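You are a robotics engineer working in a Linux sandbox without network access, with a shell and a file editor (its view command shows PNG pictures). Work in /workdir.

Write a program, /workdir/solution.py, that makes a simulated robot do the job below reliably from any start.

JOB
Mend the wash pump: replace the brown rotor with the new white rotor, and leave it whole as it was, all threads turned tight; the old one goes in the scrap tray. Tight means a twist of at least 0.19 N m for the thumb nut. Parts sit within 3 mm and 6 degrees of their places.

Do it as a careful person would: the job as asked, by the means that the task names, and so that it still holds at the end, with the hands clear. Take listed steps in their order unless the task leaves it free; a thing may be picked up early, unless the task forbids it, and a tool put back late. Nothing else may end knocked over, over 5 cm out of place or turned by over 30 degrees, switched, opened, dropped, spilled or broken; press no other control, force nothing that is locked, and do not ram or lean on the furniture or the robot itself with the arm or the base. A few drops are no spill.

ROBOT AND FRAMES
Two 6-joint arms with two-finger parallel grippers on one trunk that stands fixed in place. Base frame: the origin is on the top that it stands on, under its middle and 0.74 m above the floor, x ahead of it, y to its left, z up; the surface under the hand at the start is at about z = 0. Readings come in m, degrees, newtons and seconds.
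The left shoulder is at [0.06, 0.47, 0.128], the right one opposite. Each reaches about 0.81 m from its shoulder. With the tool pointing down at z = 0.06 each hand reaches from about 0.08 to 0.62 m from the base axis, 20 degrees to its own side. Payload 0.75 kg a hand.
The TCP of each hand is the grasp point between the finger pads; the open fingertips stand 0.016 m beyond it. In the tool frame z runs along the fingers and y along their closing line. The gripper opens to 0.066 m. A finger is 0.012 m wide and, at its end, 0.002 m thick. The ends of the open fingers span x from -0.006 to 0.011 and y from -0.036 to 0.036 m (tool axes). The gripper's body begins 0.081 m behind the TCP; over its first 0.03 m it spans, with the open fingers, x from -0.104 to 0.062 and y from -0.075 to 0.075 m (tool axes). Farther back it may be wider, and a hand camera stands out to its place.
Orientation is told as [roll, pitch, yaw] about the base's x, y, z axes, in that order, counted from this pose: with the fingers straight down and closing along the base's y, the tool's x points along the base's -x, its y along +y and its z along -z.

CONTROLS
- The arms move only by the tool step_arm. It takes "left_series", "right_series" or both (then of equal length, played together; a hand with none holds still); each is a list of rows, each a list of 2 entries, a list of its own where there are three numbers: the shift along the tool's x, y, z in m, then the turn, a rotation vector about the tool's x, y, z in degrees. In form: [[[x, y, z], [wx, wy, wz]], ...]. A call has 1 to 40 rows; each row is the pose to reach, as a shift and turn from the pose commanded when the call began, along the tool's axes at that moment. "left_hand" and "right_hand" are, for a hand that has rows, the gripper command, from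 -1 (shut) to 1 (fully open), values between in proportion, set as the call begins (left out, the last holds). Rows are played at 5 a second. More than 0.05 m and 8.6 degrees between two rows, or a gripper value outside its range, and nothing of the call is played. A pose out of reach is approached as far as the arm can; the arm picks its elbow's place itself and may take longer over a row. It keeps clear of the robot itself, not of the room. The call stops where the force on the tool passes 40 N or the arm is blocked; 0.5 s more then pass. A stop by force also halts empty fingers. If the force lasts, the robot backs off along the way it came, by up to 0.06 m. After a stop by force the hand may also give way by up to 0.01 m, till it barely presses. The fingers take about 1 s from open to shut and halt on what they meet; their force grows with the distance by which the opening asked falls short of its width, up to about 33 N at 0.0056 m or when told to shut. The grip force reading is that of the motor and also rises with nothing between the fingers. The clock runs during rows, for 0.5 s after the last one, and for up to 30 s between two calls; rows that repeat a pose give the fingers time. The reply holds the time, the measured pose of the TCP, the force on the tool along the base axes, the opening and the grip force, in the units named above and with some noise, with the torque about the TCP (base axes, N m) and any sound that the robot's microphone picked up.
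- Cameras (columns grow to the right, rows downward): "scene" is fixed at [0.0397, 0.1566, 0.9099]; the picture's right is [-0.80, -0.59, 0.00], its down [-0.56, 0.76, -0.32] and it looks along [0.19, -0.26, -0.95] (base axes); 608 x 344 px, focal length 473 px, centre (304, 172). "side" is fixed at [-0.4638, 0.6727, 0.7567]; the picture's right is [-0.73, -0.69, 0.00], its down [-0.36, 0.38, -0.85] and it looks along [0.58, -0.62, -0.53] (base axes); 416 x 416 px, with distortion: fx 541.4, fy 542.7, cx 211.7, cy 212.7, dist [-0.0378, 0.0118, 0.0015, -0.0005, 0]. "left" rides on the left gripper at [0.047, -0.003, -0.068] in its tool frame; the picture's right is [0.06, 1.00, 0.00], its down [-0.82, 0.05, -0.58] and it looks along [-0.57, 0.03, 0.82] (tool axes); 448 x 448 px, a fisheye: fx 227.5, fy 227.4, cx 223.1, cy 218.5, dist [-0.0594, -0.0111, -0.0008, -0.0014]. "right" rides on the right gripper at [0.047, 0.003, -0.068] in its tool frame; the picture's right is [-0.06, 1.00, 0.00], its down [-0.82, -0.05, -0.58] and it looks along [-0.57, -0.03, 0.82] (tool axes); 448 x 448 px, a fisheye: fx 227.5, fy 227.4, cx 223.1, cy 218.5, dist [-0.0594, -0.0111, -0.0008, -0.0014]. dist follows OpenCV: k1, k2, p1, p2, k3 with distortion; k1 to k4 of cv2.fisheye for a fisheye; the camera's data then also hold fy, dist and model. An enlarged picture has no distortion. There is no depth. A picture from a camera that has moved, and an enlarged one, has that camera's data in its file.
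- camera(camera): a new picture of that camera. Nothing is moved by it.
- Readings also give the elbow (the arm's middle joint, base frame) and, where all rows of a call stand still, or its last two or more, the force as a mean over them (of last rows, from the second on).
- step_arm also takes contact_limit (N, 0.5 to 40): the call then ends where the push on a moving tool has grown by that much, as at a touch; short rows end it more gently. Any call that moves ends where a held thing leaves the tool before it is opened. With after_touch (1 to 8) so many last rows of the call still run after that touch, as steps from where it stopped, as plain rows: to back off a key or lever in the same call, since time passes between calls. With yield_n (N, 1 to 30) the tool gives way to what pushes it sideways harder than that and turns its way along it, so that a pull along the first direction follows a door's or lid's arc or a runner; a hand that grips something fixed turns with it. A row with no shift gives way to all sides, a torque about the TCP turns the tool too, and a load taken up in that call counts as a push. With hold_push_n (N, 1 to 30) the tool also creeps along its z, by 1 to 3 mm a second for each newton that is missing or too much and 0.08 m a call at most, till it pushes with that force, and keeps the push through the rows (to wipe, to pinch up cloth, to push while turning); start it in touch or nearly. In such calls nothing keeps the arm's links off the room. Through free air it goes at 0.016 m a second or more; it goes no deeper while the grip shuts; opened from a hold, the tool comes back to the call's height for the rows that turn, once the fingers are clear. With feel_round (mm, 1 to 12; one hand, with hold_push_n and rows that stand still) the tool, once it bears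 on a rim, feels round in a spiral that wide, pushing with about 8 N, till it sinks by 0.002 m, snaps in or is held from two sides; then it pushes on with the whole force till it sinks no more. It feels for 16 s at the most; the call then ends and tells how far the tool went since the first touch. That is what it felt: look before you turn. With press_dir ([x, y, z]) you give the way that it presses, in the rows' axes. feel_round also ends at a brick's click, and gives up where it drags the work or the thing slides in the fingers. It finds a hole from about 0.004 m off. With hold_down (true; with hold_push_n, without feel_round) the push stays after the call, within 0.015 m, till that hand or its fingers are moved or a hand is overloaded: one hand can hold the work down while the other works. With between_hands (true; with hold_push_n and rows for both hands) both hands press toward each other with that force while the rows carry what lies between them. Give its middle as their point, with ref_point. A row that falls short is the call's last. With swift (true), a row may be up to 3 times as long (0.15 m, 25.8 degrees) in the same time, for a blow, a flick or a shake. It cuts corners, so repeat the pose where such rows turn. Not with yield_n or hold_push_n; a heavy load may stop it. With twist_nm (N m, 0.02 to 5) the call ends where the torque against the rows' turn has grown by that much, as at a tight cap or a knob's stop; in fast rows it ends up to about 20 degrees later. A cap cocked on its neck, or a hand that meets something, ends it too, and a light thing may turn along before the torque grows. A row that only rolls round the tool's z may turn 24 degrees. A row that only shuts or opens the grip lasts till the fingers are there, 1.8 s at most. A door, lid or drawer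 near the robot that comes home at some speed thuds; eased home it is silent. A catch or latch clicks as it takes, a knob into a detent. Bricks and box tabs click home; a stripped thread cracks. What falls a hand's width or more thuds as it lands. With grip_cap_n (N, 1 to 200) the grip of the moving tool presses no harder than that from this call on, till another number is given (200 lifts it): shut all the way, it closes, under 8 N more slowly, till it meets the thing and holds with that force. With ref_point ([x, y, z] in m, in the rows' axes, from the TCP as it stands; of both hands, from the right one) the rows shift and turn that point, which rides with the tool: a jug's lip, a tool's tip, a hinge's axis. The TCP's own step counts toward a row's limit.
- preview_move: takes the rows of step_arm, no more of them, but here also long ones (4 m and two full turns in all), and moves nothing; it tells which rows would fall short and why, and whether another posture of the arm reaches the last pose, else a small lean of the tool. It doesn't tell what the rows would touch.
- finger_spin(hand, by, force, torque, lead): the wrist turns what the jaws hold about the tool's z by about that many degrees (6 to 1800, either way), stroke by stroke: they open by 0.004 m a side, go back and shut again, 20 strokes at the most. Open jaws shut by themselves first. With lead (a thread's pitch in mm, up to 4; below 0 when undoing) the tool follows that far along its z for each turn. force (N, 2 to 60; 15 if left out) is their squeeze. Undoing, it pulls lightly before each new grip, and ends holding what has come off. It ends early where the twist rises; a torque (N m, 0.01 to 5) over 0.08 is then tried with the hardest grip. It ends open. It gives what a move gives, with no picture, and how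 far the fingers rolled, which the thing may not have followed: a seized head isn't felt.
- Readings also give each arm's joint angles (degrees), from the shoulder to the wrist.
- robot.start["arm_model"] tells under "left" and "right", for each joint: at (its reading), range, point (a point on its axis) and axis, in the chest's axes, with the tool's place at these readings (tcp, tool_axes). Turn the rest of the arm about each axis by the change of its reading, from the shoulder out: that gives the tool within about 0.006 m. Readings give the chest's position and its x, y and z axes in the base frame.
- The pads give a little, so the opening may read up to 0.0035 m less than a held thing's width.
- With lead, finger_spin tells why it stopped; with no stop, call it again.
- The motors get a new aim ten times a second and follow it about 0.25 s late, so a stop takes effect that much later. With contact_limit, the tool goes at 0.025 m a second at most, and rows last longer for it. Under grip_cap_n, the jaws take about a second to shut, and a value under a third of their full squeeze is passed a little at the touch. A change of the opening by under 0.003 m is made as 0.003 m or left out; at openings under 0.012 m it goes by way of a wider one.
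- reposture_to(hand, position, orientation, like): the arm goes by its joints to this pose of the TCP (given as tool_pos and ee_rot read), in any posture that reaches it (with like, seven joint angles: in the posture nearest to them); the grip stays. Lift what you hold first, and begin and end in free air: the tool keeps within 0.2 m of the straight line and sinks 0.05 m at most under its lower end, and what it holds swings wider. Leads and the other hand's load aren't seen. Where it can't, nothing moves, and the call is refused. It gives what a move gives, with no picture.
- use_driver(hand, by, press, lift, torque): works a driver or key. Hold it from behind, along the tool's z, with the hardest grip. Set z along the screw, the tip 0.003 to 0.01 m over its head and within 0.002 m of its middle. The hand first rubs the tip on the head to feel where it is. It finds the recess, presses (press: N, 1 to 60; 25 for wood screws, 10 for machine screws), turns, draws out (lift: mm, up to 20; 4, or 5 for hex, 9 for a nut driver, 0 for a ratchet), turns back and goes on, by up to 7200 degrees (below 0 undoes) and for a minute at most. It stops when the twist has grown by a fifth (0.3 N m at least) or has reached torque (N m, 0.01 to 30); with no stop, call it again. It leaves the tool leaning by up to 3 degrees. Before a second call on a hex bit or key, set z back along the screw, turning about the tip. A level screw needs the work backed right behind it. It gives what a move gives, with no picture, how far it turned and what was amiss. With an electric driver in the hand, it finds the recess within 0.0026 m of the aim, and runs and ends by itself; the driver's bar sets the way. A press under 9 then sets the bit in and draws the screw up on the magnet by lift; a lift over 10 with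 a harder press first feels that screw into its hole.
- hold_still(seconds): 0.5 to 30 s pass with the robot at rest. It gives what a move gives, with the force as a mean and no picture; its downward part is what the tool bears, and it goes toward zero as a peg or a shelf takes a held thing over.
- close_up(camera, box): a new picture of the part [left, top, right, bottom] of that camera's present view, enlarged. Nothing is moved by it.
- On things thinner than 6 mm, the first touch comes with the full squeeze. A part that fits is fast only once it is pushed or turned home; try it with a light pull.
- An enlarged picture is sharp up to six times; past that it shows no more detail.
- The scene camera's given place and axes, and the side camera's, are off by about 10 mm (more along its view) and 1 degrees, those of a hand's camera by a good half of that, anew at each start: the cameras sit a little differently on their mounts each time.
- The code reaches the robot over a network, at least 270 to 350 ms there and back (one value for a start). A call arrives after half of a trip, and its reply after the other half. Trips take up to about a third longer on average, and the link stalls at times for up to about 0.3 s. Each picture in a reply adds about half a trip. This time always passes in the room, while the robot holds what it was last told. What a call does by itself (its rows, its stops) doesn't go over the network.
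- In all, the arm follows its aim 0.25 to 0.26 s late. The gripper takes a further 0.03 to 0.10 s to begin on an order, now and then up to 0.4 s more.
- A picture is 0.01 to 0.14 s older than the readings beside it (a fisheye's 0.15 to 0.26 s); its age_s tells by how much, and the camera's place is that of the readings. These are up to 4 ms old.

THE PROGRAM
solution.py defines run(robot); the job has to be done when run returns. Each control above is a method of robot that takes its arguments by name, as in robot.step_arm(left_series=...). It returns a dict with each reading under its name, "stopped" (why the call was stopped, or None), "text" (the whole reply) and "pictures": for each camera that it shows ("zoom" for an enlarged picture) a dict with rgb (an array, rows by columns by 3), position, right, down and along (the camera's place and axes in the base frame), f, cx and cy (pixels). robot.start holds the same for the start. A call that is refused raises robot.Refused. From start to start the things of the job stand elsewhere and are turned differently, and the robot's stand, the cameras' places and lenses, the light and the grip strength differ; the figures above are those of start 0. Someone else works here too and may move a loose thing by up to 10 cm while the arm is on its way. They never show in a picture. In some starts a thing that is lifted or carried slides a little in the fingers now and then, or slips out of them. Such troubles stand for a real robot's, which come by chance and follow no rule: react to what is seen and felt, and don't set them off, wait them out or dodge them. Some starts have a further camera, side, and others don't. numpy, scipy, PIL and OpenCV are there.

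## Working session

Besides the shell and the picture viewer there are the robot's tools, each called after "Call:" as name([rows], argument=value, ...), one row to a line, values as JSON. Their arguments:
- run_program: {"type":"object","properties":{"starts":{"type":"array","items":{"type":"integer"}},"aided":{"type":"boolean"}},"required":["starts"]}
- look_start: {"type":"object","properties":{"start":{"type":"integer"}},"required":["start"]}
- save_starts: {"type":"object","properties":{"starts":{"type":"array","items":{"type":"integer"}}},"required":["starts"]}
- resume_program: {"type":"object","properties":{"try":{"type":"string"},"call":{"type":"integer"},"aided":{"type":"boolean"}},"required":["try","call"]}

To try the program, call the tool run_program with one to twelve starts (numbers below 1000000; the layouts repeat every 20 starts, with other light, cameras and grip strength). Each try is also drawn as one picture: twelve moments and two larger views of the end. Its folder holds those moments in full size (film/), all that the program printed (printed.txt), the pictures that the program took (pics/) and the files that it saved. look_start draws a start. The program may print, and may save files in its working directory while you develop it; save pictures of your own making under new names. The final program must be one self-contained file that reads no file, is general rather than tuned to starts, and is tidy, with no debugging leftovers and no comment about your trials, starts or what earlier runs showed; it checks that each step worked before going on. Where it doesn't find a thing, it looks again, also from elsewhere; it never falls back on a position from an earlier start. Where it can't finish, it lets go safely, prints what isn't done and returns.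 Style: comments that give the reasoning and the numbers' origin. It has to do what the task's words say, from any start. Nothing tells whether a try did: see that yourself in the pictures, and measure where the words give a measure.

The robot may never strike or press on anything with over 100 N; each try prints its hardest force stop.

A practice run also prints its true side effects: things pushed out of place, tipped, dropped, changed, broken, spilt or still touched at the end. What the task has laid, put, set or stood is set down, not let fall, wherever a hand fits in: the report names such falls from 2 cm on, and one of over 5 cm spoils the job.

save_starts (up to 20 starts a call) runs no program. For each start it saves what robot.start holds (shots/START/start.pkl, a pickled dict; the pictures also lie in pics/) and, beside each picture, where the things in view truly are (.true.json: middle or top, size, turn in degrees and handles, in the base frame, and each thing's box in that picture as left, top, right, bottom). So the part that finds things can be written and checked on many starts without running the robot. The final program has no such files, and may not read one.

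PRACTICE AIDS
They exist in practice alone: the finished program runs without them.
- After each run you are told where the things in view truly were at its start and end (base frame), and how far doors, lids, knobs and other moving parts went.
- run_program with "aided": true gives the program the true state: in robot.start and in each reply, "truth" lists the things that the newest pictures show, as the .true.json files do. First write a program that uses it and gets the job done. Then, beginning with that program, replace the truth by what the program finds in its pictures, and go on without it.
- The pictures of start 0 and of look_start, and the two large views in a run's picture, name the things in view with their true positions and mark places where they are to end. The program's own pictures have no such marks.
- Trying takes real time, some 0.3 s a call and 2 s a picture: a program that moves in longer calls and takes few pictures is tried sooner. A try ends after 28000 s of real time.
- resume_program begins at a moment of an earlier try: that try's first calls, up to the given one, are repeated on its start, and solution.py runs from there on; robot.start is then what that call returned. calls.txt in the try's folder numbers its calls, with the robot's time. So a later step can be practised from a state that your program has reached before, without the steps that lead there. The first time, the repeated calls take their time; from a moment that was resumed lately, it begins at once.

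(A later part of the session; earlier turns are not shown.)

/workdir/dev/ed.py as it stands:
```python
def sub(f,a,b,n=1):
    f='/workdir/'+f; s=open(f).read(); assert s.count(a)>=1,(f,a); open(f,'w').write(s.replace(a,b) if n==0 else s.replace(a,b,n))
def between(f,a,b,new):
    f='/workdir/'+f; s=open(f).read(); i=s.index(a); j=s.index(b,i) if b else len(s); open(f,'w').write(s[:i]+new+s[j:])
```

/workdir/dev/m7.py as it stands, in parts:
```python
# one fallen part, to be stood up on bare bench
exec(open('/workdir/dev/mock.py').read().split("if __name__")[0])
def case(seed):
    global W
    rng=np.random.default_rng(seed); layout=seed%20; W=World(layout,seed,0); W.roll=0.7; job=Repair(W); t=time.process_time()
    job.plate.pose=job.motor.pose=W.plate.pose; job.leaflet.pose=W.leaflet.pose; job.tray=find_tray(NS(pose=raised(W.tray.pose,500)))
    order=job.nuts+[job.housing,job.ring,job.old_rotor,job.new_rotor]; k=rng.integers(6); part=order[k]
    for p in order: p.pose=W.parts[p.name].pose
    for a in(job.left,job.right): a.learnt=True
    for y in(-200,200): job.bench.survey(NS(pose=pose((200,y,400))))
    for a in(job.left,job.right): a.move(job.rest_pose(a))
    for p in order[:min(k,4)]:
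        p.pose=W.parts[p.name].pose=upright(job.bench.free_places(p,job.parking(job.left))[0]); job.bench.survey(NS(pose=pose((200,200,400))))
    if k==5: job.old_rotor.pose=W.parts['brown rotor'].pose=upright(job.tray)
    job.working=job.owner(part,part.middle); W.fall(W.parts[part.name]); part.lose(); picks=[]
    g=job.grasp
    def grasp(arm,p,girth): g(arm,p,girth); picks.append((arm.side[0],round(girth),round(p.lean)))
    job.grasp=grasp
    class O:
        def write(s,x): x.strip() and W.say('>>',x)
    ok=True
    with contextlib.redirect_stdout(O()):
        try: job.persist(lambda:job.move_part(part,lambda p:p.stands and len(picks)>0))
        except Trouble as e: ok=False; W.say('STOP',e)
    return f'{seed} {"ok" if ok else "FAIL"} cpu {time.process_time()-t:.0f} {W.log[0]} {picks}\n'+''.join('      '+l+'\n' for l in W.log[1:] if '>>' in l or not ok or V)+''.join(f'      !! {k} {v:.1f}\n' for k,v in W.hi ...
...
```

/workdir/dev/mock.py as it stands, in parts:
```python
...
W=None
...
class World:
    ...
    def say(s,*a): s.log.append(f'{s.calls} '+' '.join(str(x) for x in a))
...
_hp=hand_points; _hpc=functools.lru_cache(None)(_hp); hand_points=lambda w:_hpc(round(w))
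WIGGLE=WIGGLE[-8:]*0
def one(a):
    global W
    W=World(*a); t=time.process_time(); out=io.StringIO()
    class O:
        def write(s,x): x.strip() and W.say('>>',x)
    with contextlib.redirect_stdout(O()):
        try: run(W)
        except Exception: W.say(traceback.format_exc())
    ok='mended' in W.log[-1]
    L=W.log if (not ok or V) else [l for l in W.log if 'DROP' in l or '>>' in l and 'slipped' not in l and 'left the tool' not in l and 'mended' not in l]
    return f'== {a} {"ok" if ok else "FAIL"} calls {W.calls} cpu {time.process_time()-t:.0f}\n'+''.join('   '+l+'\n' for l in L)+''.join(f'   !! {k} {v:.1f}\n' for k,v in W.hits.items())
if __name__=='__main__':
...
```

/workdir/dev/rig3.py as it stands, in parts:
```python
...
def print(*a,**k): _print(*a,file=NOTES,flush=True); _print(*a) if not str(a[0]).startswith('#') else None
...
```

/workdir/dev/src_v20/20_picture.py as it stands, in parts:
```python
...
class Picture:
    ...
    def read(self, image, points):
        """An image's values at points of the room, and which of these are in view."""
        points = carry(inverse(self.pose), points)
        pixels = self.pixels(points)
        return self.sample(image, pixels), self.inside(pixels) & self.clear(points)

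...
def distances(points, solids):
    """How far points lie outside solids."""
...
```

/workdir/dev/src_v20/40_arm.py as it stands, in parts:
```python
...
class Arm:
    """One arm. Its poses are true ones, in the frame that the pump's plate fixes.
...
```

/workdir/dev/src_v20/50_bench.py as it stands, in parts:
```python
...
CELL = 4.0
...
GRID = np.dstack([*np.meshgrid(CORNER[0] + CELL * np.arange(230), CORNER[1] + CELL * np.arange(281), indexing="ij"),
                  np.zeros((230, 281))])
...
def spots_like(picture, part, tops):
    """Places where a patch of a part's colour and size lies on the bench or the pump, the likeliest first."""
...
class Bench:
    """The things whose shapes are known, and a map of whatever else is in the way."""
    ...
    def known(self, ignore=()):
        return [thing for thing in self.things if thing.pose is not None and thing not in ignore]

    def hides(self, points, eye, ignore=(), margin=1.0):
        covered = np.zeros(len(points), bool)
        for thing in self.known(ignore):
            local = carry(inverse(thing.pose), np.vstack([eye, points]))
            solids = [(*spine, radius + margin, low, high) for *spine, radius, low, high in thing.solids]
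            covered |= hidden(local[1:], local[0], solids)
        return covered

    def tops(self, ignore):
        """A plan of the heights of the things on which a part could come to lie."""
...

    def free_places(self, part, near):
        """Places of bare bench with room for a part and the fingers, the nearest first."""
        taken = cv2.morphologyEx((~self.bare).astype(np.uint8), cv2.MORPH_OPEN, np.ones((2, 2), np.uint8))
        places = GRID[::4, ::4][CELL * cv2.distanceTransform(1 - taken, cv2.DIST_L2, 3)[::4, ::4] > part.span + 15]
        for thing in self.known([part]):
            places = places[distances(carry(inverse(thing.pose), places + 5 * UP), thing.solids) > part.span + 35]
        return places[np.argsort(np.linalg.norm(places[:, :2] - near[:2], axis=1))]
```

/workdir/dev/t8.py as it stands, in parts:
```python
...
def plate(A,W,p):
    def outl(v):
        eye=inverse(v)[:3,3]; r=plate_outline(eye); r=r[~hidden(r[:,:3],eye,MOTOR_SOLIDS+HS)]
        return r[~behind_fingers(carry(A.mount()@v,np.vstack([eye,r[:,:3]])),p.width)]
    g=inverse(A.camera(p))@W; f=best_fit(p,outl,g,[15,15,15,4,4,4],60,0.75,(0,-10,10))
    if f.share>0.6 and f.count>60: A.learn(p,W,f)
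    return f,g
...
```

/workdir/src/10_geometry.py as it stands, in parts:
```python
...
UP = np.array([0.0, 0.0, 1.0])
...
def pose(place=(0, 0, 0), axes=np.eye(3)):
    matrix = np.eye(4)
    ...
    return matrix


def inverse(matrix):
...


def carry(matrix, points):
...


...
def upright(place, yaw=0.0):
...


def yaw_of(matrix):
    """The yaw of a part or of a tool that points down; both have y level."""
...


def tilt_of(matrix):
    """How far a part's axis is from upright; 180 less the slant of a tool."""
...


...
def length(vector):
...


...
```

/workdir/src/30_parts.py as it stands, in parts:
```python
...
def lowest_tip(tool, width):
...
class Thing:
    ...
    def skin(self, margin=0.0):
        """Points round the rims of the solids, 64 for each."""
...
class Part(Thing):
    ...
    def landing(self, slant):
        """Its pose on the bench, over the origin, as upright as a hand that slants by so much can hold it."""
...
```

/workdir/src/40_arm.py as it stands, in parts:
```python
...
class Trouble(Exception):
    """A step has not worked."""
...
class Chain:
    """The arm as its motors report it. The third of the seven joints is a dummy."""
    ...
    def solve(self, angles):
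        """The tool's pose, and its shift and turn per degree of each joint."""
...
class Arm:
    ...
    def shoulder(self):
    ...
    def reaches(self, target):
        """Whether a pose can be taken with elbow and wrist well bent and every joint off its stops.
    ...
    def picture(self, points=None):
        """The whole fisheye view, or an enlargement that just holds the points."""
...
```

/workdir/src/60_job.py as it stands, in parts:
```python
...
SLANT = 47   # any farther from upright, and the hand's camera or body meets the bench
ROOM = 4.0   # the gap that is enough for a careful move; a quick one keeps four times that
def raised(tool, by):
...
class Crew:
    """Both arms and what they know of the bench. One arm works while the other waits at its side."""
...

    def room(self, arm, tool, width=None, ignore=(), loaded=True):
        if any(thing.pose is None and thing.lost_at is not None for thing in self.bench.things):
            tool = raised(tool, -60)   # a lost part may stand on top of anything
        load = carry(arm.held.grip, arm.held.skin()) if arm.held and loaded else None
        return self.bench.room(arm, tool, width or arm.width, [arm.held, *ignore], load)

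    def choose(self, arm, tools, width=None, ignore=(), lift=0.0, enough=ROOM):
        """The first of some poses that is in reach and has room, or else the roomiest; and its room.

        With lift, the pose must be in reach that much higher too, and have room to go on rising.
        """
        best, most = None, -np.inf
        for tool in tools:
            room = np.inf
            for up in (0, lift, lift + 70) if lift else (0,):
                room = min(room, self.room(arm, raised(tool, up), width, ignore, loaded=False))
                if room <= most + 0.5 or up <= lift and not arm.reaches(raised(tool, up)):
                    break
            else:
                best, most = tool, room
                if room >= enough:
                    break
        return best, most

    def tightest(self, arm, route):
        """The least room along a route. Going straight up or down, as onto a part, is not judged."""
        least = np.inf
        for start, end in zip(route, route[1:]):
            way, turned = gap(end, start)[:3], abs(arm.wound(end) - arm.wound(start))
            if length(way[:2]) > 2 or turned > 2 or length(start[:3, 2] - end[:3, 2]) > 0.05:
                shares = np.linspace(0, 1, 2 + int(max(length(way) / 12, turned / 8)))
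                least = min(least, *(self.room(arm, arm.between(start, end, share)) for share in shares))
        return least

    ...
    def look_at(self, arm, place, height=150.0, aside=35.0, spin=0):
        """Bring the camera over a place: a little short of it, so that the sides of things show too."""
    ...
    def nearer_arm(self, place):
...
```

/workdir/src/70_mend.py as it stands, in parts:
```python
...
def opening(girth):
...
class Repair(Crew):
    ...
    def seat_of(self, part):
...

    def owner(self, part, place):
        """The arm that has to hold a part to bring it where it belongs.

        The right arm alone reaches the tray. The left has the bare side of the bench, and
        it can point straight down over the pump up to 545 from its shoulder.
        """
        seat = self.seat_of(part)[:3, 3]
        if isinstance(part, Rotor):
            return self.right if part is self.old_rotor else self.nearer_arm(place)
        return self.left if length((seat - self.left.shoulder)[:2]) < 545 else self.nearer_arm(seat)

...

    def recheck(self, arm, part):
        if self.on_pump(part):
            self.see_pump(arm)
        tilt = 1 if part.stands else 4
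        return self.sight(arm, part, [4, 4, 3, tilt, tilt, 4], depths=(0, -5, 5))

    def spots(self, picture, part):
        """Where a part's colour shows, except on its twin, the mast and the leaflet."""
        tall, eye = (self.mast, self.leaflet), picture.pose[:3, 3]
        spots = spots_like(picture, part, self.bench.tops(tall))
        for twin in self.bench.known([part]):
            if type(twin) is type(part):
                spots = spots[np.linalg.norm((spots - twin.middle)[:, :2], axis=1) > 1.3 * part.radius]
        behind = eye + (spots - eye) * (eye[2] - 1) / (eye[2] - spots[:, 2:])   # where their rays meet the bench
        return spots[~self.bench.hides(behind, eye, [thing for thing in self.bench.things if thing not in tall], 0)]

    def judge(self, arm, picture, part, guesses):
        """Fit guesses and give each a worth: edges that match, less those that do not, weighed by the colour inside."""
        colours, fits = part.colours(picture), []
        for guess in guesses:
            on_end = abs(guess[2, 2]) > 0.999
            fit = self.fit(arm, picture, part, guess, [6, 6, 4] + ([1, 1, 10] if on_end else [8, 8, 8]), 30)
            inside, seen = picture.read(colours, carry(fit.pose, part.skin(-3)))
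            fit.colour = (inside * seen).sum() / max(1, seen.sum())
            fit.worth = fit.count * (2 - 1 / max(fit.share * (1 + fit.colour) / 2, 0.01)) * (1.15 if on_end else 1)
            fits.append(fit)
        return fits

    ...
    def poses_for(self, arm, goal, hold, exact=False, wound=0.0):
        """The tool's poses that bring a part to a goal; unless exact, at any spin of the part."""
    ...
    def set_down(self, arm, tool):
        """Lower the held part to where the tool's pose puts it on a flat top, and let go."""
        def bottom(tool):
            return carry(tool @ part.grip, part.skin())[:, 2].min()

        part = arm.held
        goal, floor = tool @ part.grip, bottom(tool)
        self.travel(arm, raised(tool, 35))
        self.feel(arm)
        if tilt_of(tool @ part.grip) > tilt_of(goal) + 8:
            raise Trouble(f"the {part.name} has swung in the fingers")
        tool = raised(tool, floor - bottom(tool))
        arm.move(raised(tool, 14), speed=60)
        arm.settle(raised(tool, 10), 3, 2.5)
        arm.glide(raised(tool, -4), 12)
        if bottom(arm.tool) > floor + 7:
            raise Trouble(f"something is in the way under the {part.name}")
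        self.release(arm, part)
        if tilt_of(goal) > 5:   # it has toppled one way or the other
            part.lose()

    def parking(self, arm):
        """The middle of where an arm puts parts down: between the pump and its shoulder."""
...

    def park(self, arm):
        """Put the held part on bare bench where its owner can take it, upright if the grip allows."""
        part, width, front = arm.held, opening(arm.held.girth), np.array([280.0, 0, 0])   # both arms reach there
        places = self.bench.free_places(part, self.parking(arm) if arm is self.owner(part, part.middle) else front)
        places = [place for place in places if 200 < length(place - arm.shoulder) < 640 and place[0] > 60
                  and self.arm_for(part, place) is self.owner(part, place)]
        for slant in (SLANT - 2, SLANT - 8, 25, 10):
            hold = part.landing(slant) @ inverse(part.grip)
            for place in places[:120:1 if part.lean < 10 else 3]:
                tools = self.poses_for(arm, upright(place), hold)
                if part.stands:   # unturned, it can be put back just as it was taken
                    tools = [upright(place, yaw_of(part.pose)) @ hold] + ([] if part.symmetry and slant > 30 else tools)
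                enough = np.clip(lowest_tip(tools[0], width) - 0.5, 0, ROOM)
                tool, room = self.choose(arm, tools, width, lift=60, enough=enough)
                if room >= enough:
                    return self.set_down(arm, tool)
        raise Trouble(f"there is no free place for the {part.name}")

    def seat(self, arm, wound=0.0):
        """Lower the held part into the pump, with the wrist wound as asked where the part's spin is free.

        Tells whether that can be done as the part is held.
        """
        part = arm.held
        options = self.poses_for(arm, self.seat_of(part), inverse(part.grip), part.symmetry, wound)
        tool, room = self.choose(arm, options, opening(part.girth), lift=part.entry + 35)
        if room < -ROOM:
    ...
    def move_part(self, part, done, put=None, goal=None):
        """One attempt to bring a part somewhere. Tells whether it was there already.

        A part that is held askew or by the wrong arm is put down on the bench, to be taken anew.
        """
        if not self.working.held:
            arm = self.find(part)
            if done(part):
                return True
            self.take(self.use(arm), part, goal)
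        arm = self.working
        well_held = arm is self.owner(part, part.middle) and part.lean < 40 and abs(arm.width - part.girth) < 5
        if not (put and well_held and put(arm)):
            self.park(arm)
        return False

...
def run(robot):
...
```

```bash
cd /workdir && cat > /tmp/p2.py <<'E'
exec(open('/workdir/dev/ed.py').read())
f='src/70_mend.py'
between(f,'    def owner(self, part, place):','    def recheck(','''    def able(self, part):
        """The arms that can bring a part where it belongs; the left first, since it has the bare side of the bench.

        The right arm alone reaches the tray. A hand can point straight down up to 545 from
        its shoulder, and a rotor may be held aslant, which adds 100.
        """
        seat, reach = self.seat_of(part)[:3, 3], 645 if isinstance(part, Rotor) else 545
        arms = [arm for arm in (self.left, self.right) if length((seat - arm.shoulder)[:2]) < reach]
        return [self.right] if part is self.old_rotor else arms or [self.nearer_arm(seat)]

    def arm_for(self, part, place):
        """The nearer arm, unless only the other is able and gets there without stretching or reaching past the mast."""
        able, nearer = self.able(part), self.nearer_arm(place)
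        if length((place - self.plate.pose[:3, 3])[:2]) < 60:
            return able[0]
        past_mast = distances(self.mast.pose[None, :3, 3], [(*able[0].shoulder[:2], *place[:2], 80, -99, 99)])[0] < 0
        return nearer if nearer in able or past_mast or length((place - able[0].shoulder)[:2]) > 560 else able[0]

''')
between(f,'    def spots(self, picture, part):','    def judge(','''    def spots(self, picture, part):
        """Where a part's colour shows, except on its twin, the mast and the leaflet; what lies just before these comes last."""
        tall, eye = (self.mast, self.leaflet), picture.pose[:3, 3]
        spots, low = spots_like(picture, part, self.bench.tops(tall)), self.bench.known(tall)
        for twin in self.bench.known([part]):
            if type(twin) is type(part):
                spots = spots[np.linalg.norm((spots - twin.middle)[:, :2], axis=1) > 1.3 * part.radius]
        spots = spots[~self.bench.hides(spots, eye, low, 0)]
        behind = eye + (spots - eye) * (eye[2] - 1) / (eye[2] - spots[:, 2:])   # where their rays meet the bench
        return spots[np.argsort(self.bench.hides(behind, eye, low, 0), kind="stable")]

''')
between(f,'    def park(self, arm):','    def seat(self','''    def park(self, arm):
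        """Put the held part on bare bench where an able arm can take it, upright if the grip allows."""
        part, able = arm.held, self.able(arm.held)
        near = self.parking(arm) if arm in able else np.array([280.0, 0, 0])   # both arms reach there
        for margin, slant in product((35, 12), (SLANT - 2, SLANT - 8, 25, 10)):
            places = [place for place in self.bench.free_places(part, near, margin)
                      if 200 < length(place - arm.shoulder) < 640 and place[0] > 60 and self.arm_for(part, place) in able]
            hold = part.landing(slant) @ inverse(part.grip)
            for place in places[:120:1 if part.lean < 10 else 3]:
                tools = self.poses_for(arm, upright(place), hold)
                if part.stands:   # unturned, it can be put back just as it was taken
                    tools = [upright(place, yaw_of(part.pose)) @ hold] + ([] if part.symmetry and slant > 30 else tools)
                enough = np.clip(lowest_tip(tools[0], opening(arm.width)) - 0.5, 0, ROOM)
                tool, room = self.choose(arm, tools, opening(arm.width), lift=60, enough=enough)
                if room >= enough:
                    return self.set_down(arm, tool)
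        raise Trouble(f"there is no free place for the {part.name}")

''')
sub(f,"well_held = arm is self.owner(part, part.middle) and","well_held = arm in self.able(part) and")
f='src/50_bench.py'
between(f,'    def free_places(','        return places[np.argsort','''    def free_places(self, part, near, margin):
        """Places of bare bench with a margin round a part, the nearest first. The map's clutter includes shadows."""
        taken = cv2.morphologyEx((~self.bare).astype(np.uint8), cv2.MORPH_OPEN, np.ones((2, 2), np.uint8))
        places = GRID[::4, ::4][CELL * cv2.distanceTransform(1 - taken, cv2.DIST_L2, 3)[::4, ::4] > part.span + 0.4 * margin]
        for thing in self.known([part]):
            places = places[distances(carry(inverse(thing.pose), places + 5 * UP), thing.solids) > part.span + margin]
''')
sub('dev/m7.py','job.parking(job.left))[0]','job.parking(job.left),35)[0]')
sub('dev/m7.py','job.working=job.owner(part,part.middle)','job.working=job.arm_for(part,part.middle)')
E
python /tmp/p2.py && cat > /tmp/prof.py <<'E'
exec(open('/workdir/dev/m7.py').read().split("if __name__=='__main__':\n    A")[0])
V=False
import cProfile,pstats
cProfile.run('print(case(6))','/tmp/prof'); pstats.Stats('/tmp/prof').sort_stats('cumtime').print_stats(32)
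E
OMP_NUM_THREADS=1 python /tmp/prof.py | cut -c1-150
```

```text
6 ok cpu 57 2 DROP housing [284. -46.  51.] 120 [('r', 29, 84), ('r', 29, 52)]
      !! hit housing park>set_down>release -5.5

Fri Dec 25 21:02:53 2026    /tmp/prof

         23054336 function calls (23048970 primitive calls) in 56.818 seconds

   Ordered by: cumulative time
   List reduced from 507 to 32 due to restriction <32>

   ncalls  tottime  percall  cumtime  percall filename:lineno(function)
        1    0.000    0.000   56.818   56.818 {built-in method builtins.exec}
        1    0.000    0.000   56.818   56.818 <string>:1(<module>)
        1    0.001    0.001   56.817   56.817 <string>:3(case)
        1    0.000    0.000   45.217   45.217 /workdir/src/70_mend.py:436(persist)
        3    0.000    0.000   45.217   15.072 /workdir/src/70_mend.py:464(move_part)
        3    0.000    0.000   40.849   13.616 /workdir/src/70_mend.py:144(find)
        6    0.000    0.000   37.172    6.195 /workdir/src/70_mend.py:123(search)
       18    0.002    0.000   28.839    1.602 /workdir/src/60_job.py:82(travel)
        3    0.000    0.000   27.778    9.259 /workdir/src/60_job.py:185(overlook)
       13    0.000    0.000   26.909    2.070 /workdir/src/60_job.py:112(look_at)
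       13    0.020    0.002   23.624    1.817 <string>:124(_survey)
      132    0.001    0.000   21.389    0.162 /workdir/src/60_job.py:87(<genexpr>)
       88    0.002    0.000   21.389    0.243 /workdir/src/60_job.py:68(way_up)
     1729    0.456    0.000   20.950    0.012 /workdir/src/40_arm.py:54(angles_for)
       25    0.076    0.003   20.499    0.820 /workdir/src/50_bench.py:137(hides)
      148   13.403    0.091   20.344    0.137 /workdir/src/20_picture.py:165(hidden)
     1054    0.014    0.000   20.276    0.019 /workdir/src/40_arm.py:153(angles_for)
     1200    0.012    0.000   20.129    0.017 /workdir/src/40_arm.py:164(reaches)
      360    0.005    0.000   19.876    0.055 /workdir/src/60_job.py:70(above)
      363    0.003    0.000   19.854    0.055 {built-in method builtins.next}
    66767    3.997    0.000   15.538    0.000 /workdir/src/40_arm.py:43(solve)
        9    0.000    0.000   12.394    1.377 /workdir/src/60_job.py:170(survey)
    21485    0.237    0.000   11.046    0.001 /workdir/src/40_arm.py:133(tool_at)
    10489    4.225    0.000    8.469    0.001 /workdir/src/20_picture.py:183(distances)
   491942    7.568    0.000    7.568    0.000 {method 'reduce' of 'numpy.ufunc' objects}
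     5737    0.623    0.000    7.472    0.001 /workdir/src/50_bench.py:166(room)
      116    0.004    0.000    4.880    0.042 /workdir/src/60_job.py:58(tightest)
        6    0.000    0.000    4.843    0.807 /workdir/src/60_job.py:191(wide_pictures)
     1488    0.005    0.000    4.720    0.003 /workdir/src/60_job.py:65(<genexpr>)
     1538    0.011    0.000    4.455    0.003 /workdir/src/60_job.py:34(room)
       50    0.002    0.000    4.375    0.088 /workdir/src/40_arm.py:230(send)
```

```bash
cd /workdir && python - <<'E'
exec(open('/workdir/dev/ed.py').read())
sub('dev/mock.py',"WIGGLE=WIGGLE[-8:]*0","""WIGGLE=WIGGLE[-8:]*0
Arm.tool_at=lambda s,q,e=None:s.chain.solve(q)[0]
_af=Chain.angles_for
Chain.angles_for=lambda s,t,q,f=None:_af(s,t,q)
_hid=hidden
def hidden(points,eye,solids,beyond=False):
    out=np.zeros(len(points),bool); ray=points[:,:2]-eye[:2]; n=(ray**2).sum(1)+1e-9
    for so in solids:
        c=np.array([so[0]+so[2],so[1]+so[3]])/2; R=np.hypot(so[2]-so[0],so[3]-so[1])/2+so[4]
        t=np.clip(ray@(c-eye[:2])/n,np.clip((eye[2]-so[6])/(eye[2]-points[:,2]+1e-9),0,1),1); k=(((eye[:2]+t[:,None]*ray-c)**2).sum(1)<R*R)&~out
        if k.any(): out[k]=_hid(points[k],eye,[so])
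    return out""")
E
OMP_NUM_THREADS=1 timeout 570 python dev/m7.py 20 29 32 38 40 41 42 43 44 45 46 47 48 49 $(seq 50 120) 2>&1 | tee /tmp/m7.txt | cut -c1-150
```

```text
20 ok cpu 16 2 DROP white rotor [358. 143.  23.] 180 [('l', 34, 136), ('l', 34, 36)]
29 ok cpu 10 2 DROP white rotor [ 367. -135.   23.] 0 [('r', 34, 35)]
32 ok cpu 17 2 DROP white rotor [360. -29.  15.] 75 [('r', 19, 120), ('r', 34, 40)]
      !! hit motor take>straddle -10.2
      !! hit motor take>lift -10.0
38 FAIL cpu 9 2 DROP second thumb nut [ 145. -103.   12.] 90 []
      23 >> there is no room to take the second thumb nut; trying again
      27 >> there is no room to take the second thumb nut; trying again
      31 STOP there is no room to take the second thumb nut
40 ok cpu 9 2 DROP diffuser ring [72. 83. 12.] 0 [('l', 46, 24)]
41 ok cpu 12 2 DROP diffuser ring [142. 215.  23.] 90 [('l', 46, 84), ('l', 46, 72)]
42 ok cpu 21 2 DROP first thumb nut [82. 73.  7.] 180 [('l', 24, 148), ('l', 24, 64)]
43 ok cpu 21 2 DROP diffuser ring [264. -60.  12.] 180 [('r', 46, 140), ('l', 46, 92), ('l', 46, 44)]
44 ok cpu 46 2 DROP brown rotor [474. 186.  15.] 75 [('l', 46, 90), ('r', 34, 36)]
      39 >> the left arm has no clear way; trying again
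      !! hit plate park>set_down -5.5
      !! hit motor park>set_down -5.5
      !! hit mast park>set_down -5.5
      !! hit leaflet park>set_down -5.5
      !! hit tray park>set_down -5.5
      !! hit first thumb nut park>set_down -5.5
      !! hit second thumb nut park>set_down -5.5
      !! hit housing park>set_down -5.5
      !! hit diffuser ring park>set_down -5.5
      !! hit white rotor park>set_down -5.5
      !! hit brown rotor park>set_down>release -5.7
45 ok cpu 7 2 DROP white rotor [200. -12.  15.] 75 [('r', 34, 36)]
46 ok cpu 15 2 DROP diffuser ring [326.  30.  13.] 180 [('l', 46, 160), ('l', 46, 52)]
      !! hit motor take>straddle>travel -6.0
      !! hit motor take>straddle -6.0
47 ok cpu 4 2 DROP first thumb nut [153. 167.   7.] 0 [('l', 24, 0)]
48 ok cpu 13 2 DROP first thumb nut [334. 334.   7.] 180 [('l', 24, 136), ('l', 24, 64)]
49 ok cpu 8 2 DROP first thumb nut [314.  84.   7.] 0 [('l', 24, 35)]
      !! hit housing take>straddle -6.0
      !! hit housing take>lift -6.0
      !! hit plate park>set_down -6.3
      !! hit motor park>set_down -6.3
      !! hit mast park>set_down -6.3
      !! hit leaflet park>set_down -6.3
      !! hit tray park>set_down -6.3
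      !! hit second thumb nut park>set_down -6.3
      !! hit housing park>set_down -6.3
      !! hit diffuser ring park>set_down -6.3
      !! hit brown rotor park>set_down -6.3
      !! hit white rotor park>set_down -6.3
      !! hit block park>set_down -6.3
50 ok cpu 17 2 DROP brown rotor [78.  8. 15.] 75 [('l', 19, 96), ('r', 34, 56)]
51 FAIL cpu 9 2 DROP housing [285.  39.  27.] 120 []
      18 >> there is no room to take the housing; trying again
      21 >> there is no room to take the housing; trying again
      24 STOP there is no room to take the housing
52 ok cpu 11 2 DROP white rotor [ 323. -115.   15.] 75 [('r', 34, 80), ('r', 34, 64)]
53 ok cpu 9 2 DROP brown rotor [443.  34.  23.] 0 [('l', 34, 35)]
54 ok cpu 16 2 DROP second thumb nut [154.  64.   7.] 180 [('l', 24, 136), ('l', 24, 48)]
55 ok cpu 6 2 DROP white rotor [164.  52.  23.] 0 [('l', 34, 0)]
56 ok cpu 20 2 DROP housing [68. 52. 51.] 120 [('l', 58, 152), ('l', 29, 88), ('l', 29, 48)]
57 ok cpu 6 2 DROP first thumb nut [312. 180.   7.] 0 [('l', 24, 24)]
58 ok cpu 6 2 DROP diffuser ring [266.  99.  12.] 0 [('l', 46, 0)]
59 ok cpu 14 2 DROP brown rotor [220. 179.  23.] 180 [('l', 34, 144), ('r', 34, 40)]
60 ok cpu 14 2 DROP second thumb nut [134. -54.  12.] 90 [('r', 24, 64)]
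61 ok cpu 5 2 DROP housing [443.  67.  29.] 90 [('l', 29, 44)]
62 ok cpu 50 2 DROP housing [120. -68.  29.] 90 [('l', 16, 92), ('l', 29, 64)]
63 ok cpu 18 2 DROP housing [257. 176.  27.] 120 [('l', 29, 76)]
64 ok cpu 6 2 DROP diffuser ring [353. 202.  12.] 0 [('l', 46, 0)]
65 FAIL cpu 10 2 DROP second thumb nut [327. -45.  12.] 90 []
      22 >> there is no room to take the second thumb nut; trying again
      26 >> there is no room to take the second thumb nut; trying again
      30 STOP there is no room to take the second thumb nut
66 ok cpu 8 2 DROP white rotor [422.  32.  15.] 75 [('l', 34, 40)]
67 ok cpu 5 2 DROP brown rotor [ 210. -102.   23.] 0 [('r', 34, 0)]
68 ok cpu 6 2 DROP housing [357. 151.  29.] 90 [('l', 29, 48)]
69 ok cpu 19 2 DROP first thumb nut [217.  73.   7.] 180 [('l', 24, 136), ('l', 24, 76)]
70 ok cpu 18 2 DROP diffuser ring [394.  -0.  13.] 180 [('r', 46, 152), ('r', 46, 96), ('r', 46, 48)]
      !! hit block take>straddle -4.8
71 ok cpu 6 2 DROP white rotor [526. 101.  15.] 75 [('l', 34, 36)]
72 ok cpu 6 2 DROP white rotor [ 239. -120.   23.] 0 [('r', 34, 0)]
73 ok cpu 7 2 DROP brown rotor [273.  -6.  23.] 0 [('r', 34, 0)]
74 ok cpu 14 2 DROP second thumb nut [333.  42.  12.] 90 [('l', 24, 120), ('l', 24, 44)]
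75 ok cpu 29 2 DROP diffuser ring [293. -19.  13.] 180 [('l', 46, 168), ('l', 46, 44)]
      !! hit motor take>straddle -8.2
      !! hit brown rotor take>straddle -4.6
      !! hit motor take>lift -7.0
76 ok cpu 16 2 DROP diffuser ring [283. -42.  12.] 180 [('r', 46, 152), ('r', 46, 56)]
77 ok cpu 17 2 DROP first thumb nut [272. 195.   7.] 180 [('l', 24, 136), ('l', 24, 52)]
78 ok cpu 11 2 DROP brown rotor [193. 288.  15.] 75 [('l', 34, 52)]
79 ok cpu 5 2 DROP first thumb nut [129. 273.   7.] 0 [('l', 24, 0)]
80 ok cpu 15 2 DROP white rotor [353.  -7.  23.] 180 [('r', 34, 136), ('r', 34, 48)]
      !! hit motor take>straddle -6.0
81 ok cpu 12 2 DROP first thumb nut [125. 119.  12.] 90 [('l', 24, 48)]
82 ok cpu 17 2 DROP brown rotor [-21. 161.  23.] 0 [('l', 34, 0)]
83 ok cpu 8 2 DROP brown rotor [265. -52.  15.] 75 [('r', 34, 68)]
84 ok cpu 13 2 DROP diffuser ring [150. 181.  13.] 180 [('l', 46, 136), ('l', 46, 76)]
85 ok cpu 11 2 DROP brown rotor [72. 19. 23.] 0 [('l', 34, 35)]
86 ok cpu 13 2 DROP white rotor [ 271. -125.   23.] 180 [('r', 34, 148), ('r', 34, 36)]
87 ok cpu 31 2 DROP diffuser ring [157.  18.  23.] 90 [('l', 46, 64)]
      37 >> the left arm has no clear way; trying again
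88 ok cpu 7 2 DROP diffuser ring [540. 127.  12.] 0 [('l', 46, 35)]
89 ok cpu 8 2 DROP white rotor [349. -65.  23.] 0 [('r', 34, 35)]
90 ok cpu 8 2 DROP diffuser ring [230. 127.  23.] 90 [('l', 46, 52)]
91 ok cpu 6 2 DROP brown rotor [362. -64.  23.] 0 [('r', 34, 0)]
92 FAIL cpu 62 2 DROP housing [372.  81.  51.] 120 [('l', 16, 132)]
      35 set housing [104. 192.  29.] 87 -> 90
      37 >> the left arm has no clear way; trying again
      50 >> the left arm has no clear way; trying again
      56 STOP the left arm has no clear way
93 ok cpu 6 2 DROP white rotor [174. 214.  15.] 75 [('l', 34, 40)]
94 ok cpu 15 2 DROP first thumb nut [169. 261.   7.] 180 [('l', 24, 136), ('l', 24, 64)]
95 ok cpu 22 2 DROP housing [371.   6.  29.] 90 [('l', 29, 108), ('l', 29, 60)]
96 ok cpu 6 2 DROP brown rotor [188. -59.  23.] 0 [('r', 34, 0)]
97 ok cpu 9 2 DROP first thumb nut [256. 304.  12.] 90 [('l', 24, 52)]
98 ok cpu 17 2 DROP housing [383. 213.  27.] 120 [('l', 29, 76)]
99 ok cpu 7 2 DROP white rotor [  -6. -102.   23.] 0 [('r', 34, 24)]
100 ok cpu 39 2 DROP brown rotor [282. 171.  15.] 75 [('l', 34, 60)]
      40 >> the left arm has no clear way; trying again
101 ok cpu 6 2 DROP second thumb nut [291. -58.   7.] 0 [('r', 24, 12)]
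102 ok cpu 10 2 DROP housing [199. -10.  51.] 120 [('l', 29, 108), ('l', 29, 44)]
103 ok cpu 8 2 DROP diffuser ring [235. -18.  12.] 0 [('l', 46, 12)]
104 ok cpu 8 2 DROP brown rotor [391. 151.  15.] 75 [('l', 34, 56)]
105 ok cpu 7 2 DROP second thumb nut [44. 87.  7.] 0 [('l', 24, 12)]
106 ok cpu 18 2 DROP diffuser ring [252. -64.  23.] 90 [('r', 46, 112), ('r', 25, 90), ('r', 46, 64)]
      !! hit plate park>set_down>release -5.1
      !! hit motor park>set_down>release -5.1
      !! hit mast park>set_down>release -5.1
      !! hit leaflet park>set_down>release -5.1
      !! hit tray park>set_down>release -5.1
      !! hit first thumb nut park>set_down>release -5.1
      !! hit second thumb nut park>set_down>release -5.1
      !! hit housing park>set_down>release -5.1
      !! hit diffuser ring park>set_down>release -5.1
      !! hit brown rotor park>set_down>release -5.1
      !! hit white rotor park>set_down>release -5.1
      !! hit block park>set_down>release -5.1
107 ok cpu 17 2 DROP first thumb nut [253. 271.   7.] 180 [('l', 24, 136), ('l', 24, 44)]
108 ok cpu 8 2 DROP first thumb nut [508. 129.   7.] 0 [('l', 24, 12)]
109 ok cpu 16 2 DROP diffuser ring [264. -70.  23.] 90 [('r', 46, 88), ('r', 46, 60)]
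      !! hit block park>set_down -7.7
      !! hit block park>set_down>release -5.7
110 ok cpu 13 2 DROP diffuser ring [409.  59.  23.] 90 [('l', 46, 48)]
111 ok cpu 6 2 DROP housing [281. 234.  29.] 90 [('l', 29, 44)]
112 ok cpu 9 2 DROP second thumb nut [284. -67.   7.] 0 [('r', 24, 12)]
      !! hit white rotor take>lift -5.7
113 ok cpu 7 2 DROP second thumb nut [342.  -6.   7.] 0 [('r', 24, 12)]
114 ok cpu 5 2 DROP first thumb nut [396. 223.   7.] 0 [('l', 24, 0)]
115 ok cpu 16 2 DROP diffuser ring [237. -16.  23.] 90 [('l', 46, 100), ('l', 46, 44)]
```

```bash
cd /workdir && cat > /tmp/p3.py <<'E'
exec(open('/workdir/dev/ed.py').read())
f='src/60_job.py'
between(f,'    def room(self, arm, tool','    def tightest(','''    def room(self, arm, tool, width=None, ignore=(), loaded=True):
        load = carry(arm.held.grip, arm.held.skin()) if arm.held and loaded else None
        room = self.bench.room(arm, tool, width or arm.width, [arm.held, *ignore], load)
        if any(thing.pose is None and thing.lost_at is not None for thing in self.bench.things):   # it may stand on any low thing
            room = min(room, self.bench.room(arm, raised(tool, -60), width or arm.width, [arm.held, self.mast, self.leaflet], load))
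        return room

    def choose(self, arm, tools, width=None, ignore=(), lift=0.0, enough=ROOM):
        """The first of some poses that is in reach and has room, or else the roomiest; and its room.

        With lift, the pose must be in reach that much higher too, and have room to back out and to go on rising.
        """
        best, most = None, -np.inf
        for tool in tools:
            room, ways_out = np.inf, [raised(tool, up) for up in (lift / 2, lift, lift + 70)] + [tool @ pose((0, 0, -25))]
            for tried in [tool] + (ways_out if lift else []):
                room = min(room, self.room(arm, tried, width, ignore, loaded=False))
                if room <= most + 0.5:
                    break
            else:
                if arm.reaches(tool) and (not lift or arm.reaches(raised(tool, lift))):
                    best, most = tool, room
                    if room >= enough:
                        break
        return best, most

''')
sub('src/70_mend.py','''        if tilt_of(goal) > 5:   # it has toppled one way or the other
''','''        if tilt_of(goal) > 5:   # it has toppled one way or the other
            self.look_at(arm, part.middle, 200)
''')
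E
python /tmp/p3.py; cat > dev/m8.py <<'E'
exec(open('/workdir/dev/m7.py').read().split("if __name__=='__main__':\n    A")[0])
V=True
def rooms(job,arm,tool,w):
    b=job.bench
    o={t.name:Bench.room(NS(heights=0*b.heights-999,known=lambda ig:[t]),arm,tool,w,(),None) for t in b.known([arm.held])}
    o['map']=Bench.room(NS(heights=b.heights,known=lambda ig:[]),arm,tool,w,(),None)
    return {k:float(round(v,1)) for k,v in o.items() if v<6}
_ch=Crew.choose
def ch(self,arm,tools,width=None,*a,**k):
    t,r=_ch(self,arm,tools,width,*a,**k)
    if traceback.extract_stack()[-2].name=='plan_righting': W.say('  choose',arm.side,round(r,1),width,None if t is None else (t[:3,3].round(),round(tilt_of(t)),rooms(self,arm,t,width),rooms(self,arm,raised(t,60),width)))
    return t,r
Crew.choose=ch
for r in Pool(2).imap(case,[int(x) for x in sys.argv[1:]]): print(r[:2500])
E
OMP_NUM_THREADS=1 python dev/m8.py 38 51 65 92 32 75| cut -c1-220
```

```text
38 FAIL cpu 11 2 DROP second thumb nut [ 145. -103.   12.] 90 []
      23   choose right -8.8 35.4 (array([147., -99.,  26.]), 149, {'second thumb nut': 2.4, 'map': -8.8}, {})
      23   choose right -11.8 25 (array([ 146., -101.,   21.]), 180, {'second thumb nut': 5.5, 'map': -11.8}, {})
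      23 >> there is no room to take the second thumb nut; trying again
      27   choose right -8.8 35.4 (array([147., -99.,  26.]), 149, {'second thumb nut': 2.4, 'map': -8.8}, {})
      27   choose right -11.8 25 (array([ 146., -101.,   21.]), 180, {'second thumb nut': 5.5, 'map': -11.8}, {})
      27 >> there is no room to take the second thumb nut; trying again
      31   choose right -8.8 35.4 (array([147., -99.,  26.]), 149, {'second thumb nut': 2.4, 'map': -8.8}, {})
      31   choose right -11.8 25 (array([ 146., -101.,   21.]), 180, {'second thumb nut': 5.5, 'map': -11.8}, {})
      31 STOP there is no room to take the second thumb nut

51 FAIL cpu 11 2 DROP housing [285.  39.  27.] 120 []
      18   choose left -inf 40.2 None
      18   choose left -inf 40.2 None
      18   choose left -16.1 66.0 (array([281.,  56.,  41.]), 137, {'plate': -7.2, 'motor': -14.6, 'housing': 4.3, 'diffuser ring': -16.1, 'brown rotor': -11.1}, {'motor': -5.4, 'diffuser ring': 2.6})
      18   choose left -inf 27 None
      18   choose left -inf 27 None
      18 >> there is no room to take the housing; trying again
      21   choose left -inf 40.2 None
      21   choose left -inf 40.2 None
      21   choose left -16.1 66.0 (array([281.,  56.,  41.]), 137, {'plate': -7.2, 'motor': -14.6, 'housing': 4.3, 'diffuser ring': -16.1, 'brown rotor': -11.1}, {'motor': -5.4, 'diffuser ring': 2.6})
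      21   choose left -inf 27 None
      21   choose left -inf 27 None
      21 >> there is no room to take the housing; trying again
      24   choose left -inf 40.2 None
      24   choose left -inf 40.2 None
      24   choose left -16.1 66.0 (array([281.,  56.,  41.]), 137, {'plate': -7.2, 'motor': -14.6, 'housing': 4.3, 'diffuser ring': -16.1, 'brown rotor': -11.1}, {'motor': -5.4, 'diffuser ring': 2.6})
      24   choose left -inf 27 None
      24   choose left -inf 27 None
      24 STOP there is no room to take the housing

65 FAIL cpu 11 2 DROP second thumb nut [327. -45.  12.] 90 []
      22   choose right -17.8 35.4 (array([325., -43.,  22.]), 165, {'motor': -5.2, 'second thumb nut': 5.5, 'housing': -10.2, 'map': -17.8}, {})
      22   choose right -21.4 25 (array([329., -51.,  18.]), 150, {'leaflet': 3.9, 'second thumb nut': 5.5, 'map': -21.4}, {})
      22 >> there is no room to take the second thumb nut; trying again
      26   choose right -17.8 35.4 (array([325., -43.,  22.]), 165, {'motor': -5.2, 'second thumb nut': 5.5, 'housing': -10.2, 'map': -17.8}, {})
      26   choose right -21.4 25 (array([329., -51.,  18.]), 150, {'leaflet': 3.9, 'second thumb nut': 5.5, 'map': -21.4}, {})
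      26 >> there is no room to take the second thumb nut; trying again
      30   choose right -17.8 35.4 (array([325., -43.,  22.]), 165, {'motor': -5.2, 'second thumb nut': 5.5, 'housing': -10.2, 'map': -17.8}, {})
      30   choose right -21.4 25 (array([329., -51.,  18.]), 150, {'leaflet': 3.9, 'second thumb nut': 5.5, 'map': -21.4}, {})
      30 STOP there is no room to take the second thumb nut

92 FAIL cpu 64 2 DROP housing [372.  81.  51.] 120 [('l', 16, 132)]
      20   choose left -28.0 40.2 (array([389.,  92.,  49.]), 143, {'leaflet': -28.0, 'housing': -0.5}, {'leaflet': -27.9})
      20   choose left -28.0 40.2 (array([389.,  92.,  48.]), 143, {'leaflet': -27.9, 'housing': -0.7}, {'leaflet': -27.7})
      20   choose left -4.3 66.0 (array([355.,  73.,  66.]), 133, {'motor': 3.9, 'housing': 2.0, 'diffuser ring': -4.3, 'brown rotor': 2.3}, {})
      20   choose left 3.4 27 (array([338., 129.,  65.]), 142, {'housing': 3.4}, {})
      36 set housing [104. 192.  29.] 87 -> 90
      50   choose left 4.0 40.2 (array([109., 171.,  37.]), 133, {'housing': 5.2, 'map': 5.8}, {})
      51 >> the left arm has no clear way; trying again
      56   choose left 4.0 40.2 (array([109., 171.,  37.]), 133, {'housing': 5.2, 'map': 5.8}, {})
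      57 >> the left arm has no clear way; trying again
      62   choose left 4.0 40.2 (array([109., 171.,  37.]), 133, {'housing': 5.2, 'map': 5.8}, {})
      63 STOP the left arm has no clear way

32 ok cpu 15 2 DROP white rotor [360. -29.  15.] 75 [('r', 19, 108), ('r', 34, 44)]
      16   choose right -8.7 45.0 (array([372., -17.,  30.]), 144, {'motor': -7.5, 'leaflet': -8.7, 'white rotor': 5.1, 'map': 2.5}, {})
      16   choose right -3.6 30 (array([354., -32.,  23.]), 147, {'motor': -3.6, 'leaflet': 1.9}, {})
      16   choose right -4.7 30 (array([341., -38.,  19.]), 167, {'motor': -3.4, 'leaflet': -0.4, 'map': 4.0}, {})
      16   choose right -11.2 57 (array([357., -28.,  27.]), 147, {'motor': -9.5, 'leaflet': -11.2, 'white rotor': 4.7, 'map': 2.5}, {})
      32 set white rotor [ 104. -128.   15.] 63 -> 75
      46   choose right 3.9 45.0 (array([ 115., -110.,   29.]), 147, {'white rotor': 5.5, 'map': 3.9}, {})
      63 set white rotor [ 120. -224.   23.] 0 -> 0
      !! hit motor take>straddle -9.3
      !! hit motor take>lift -5.9

75 ok cpu 42 2 DROP diffuser ring [293. -19.  13.] 180 [('l', 46, 176), ('l', 46, 48)]
      18   choose left -3.5 57.0 (array([294., -20.,  20.]), 176, {'plate': -2.4, 'motor': -3.5, 'diffuser ring': 5.6, 'map': 4.9}, {})
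      18   choose left -inf 36 None
      34 set diffuser ring [184. 288.  23.] 131 -> 90
      48   choose left 5.5 57.0 (array([194., 291.,  32.]), 138, {'diffuser ring': 5.5}, {})
      64 set diffuser ring [280. 320.  12.] 9 -> 0
      !! hit motor take>straddle -7.2
```

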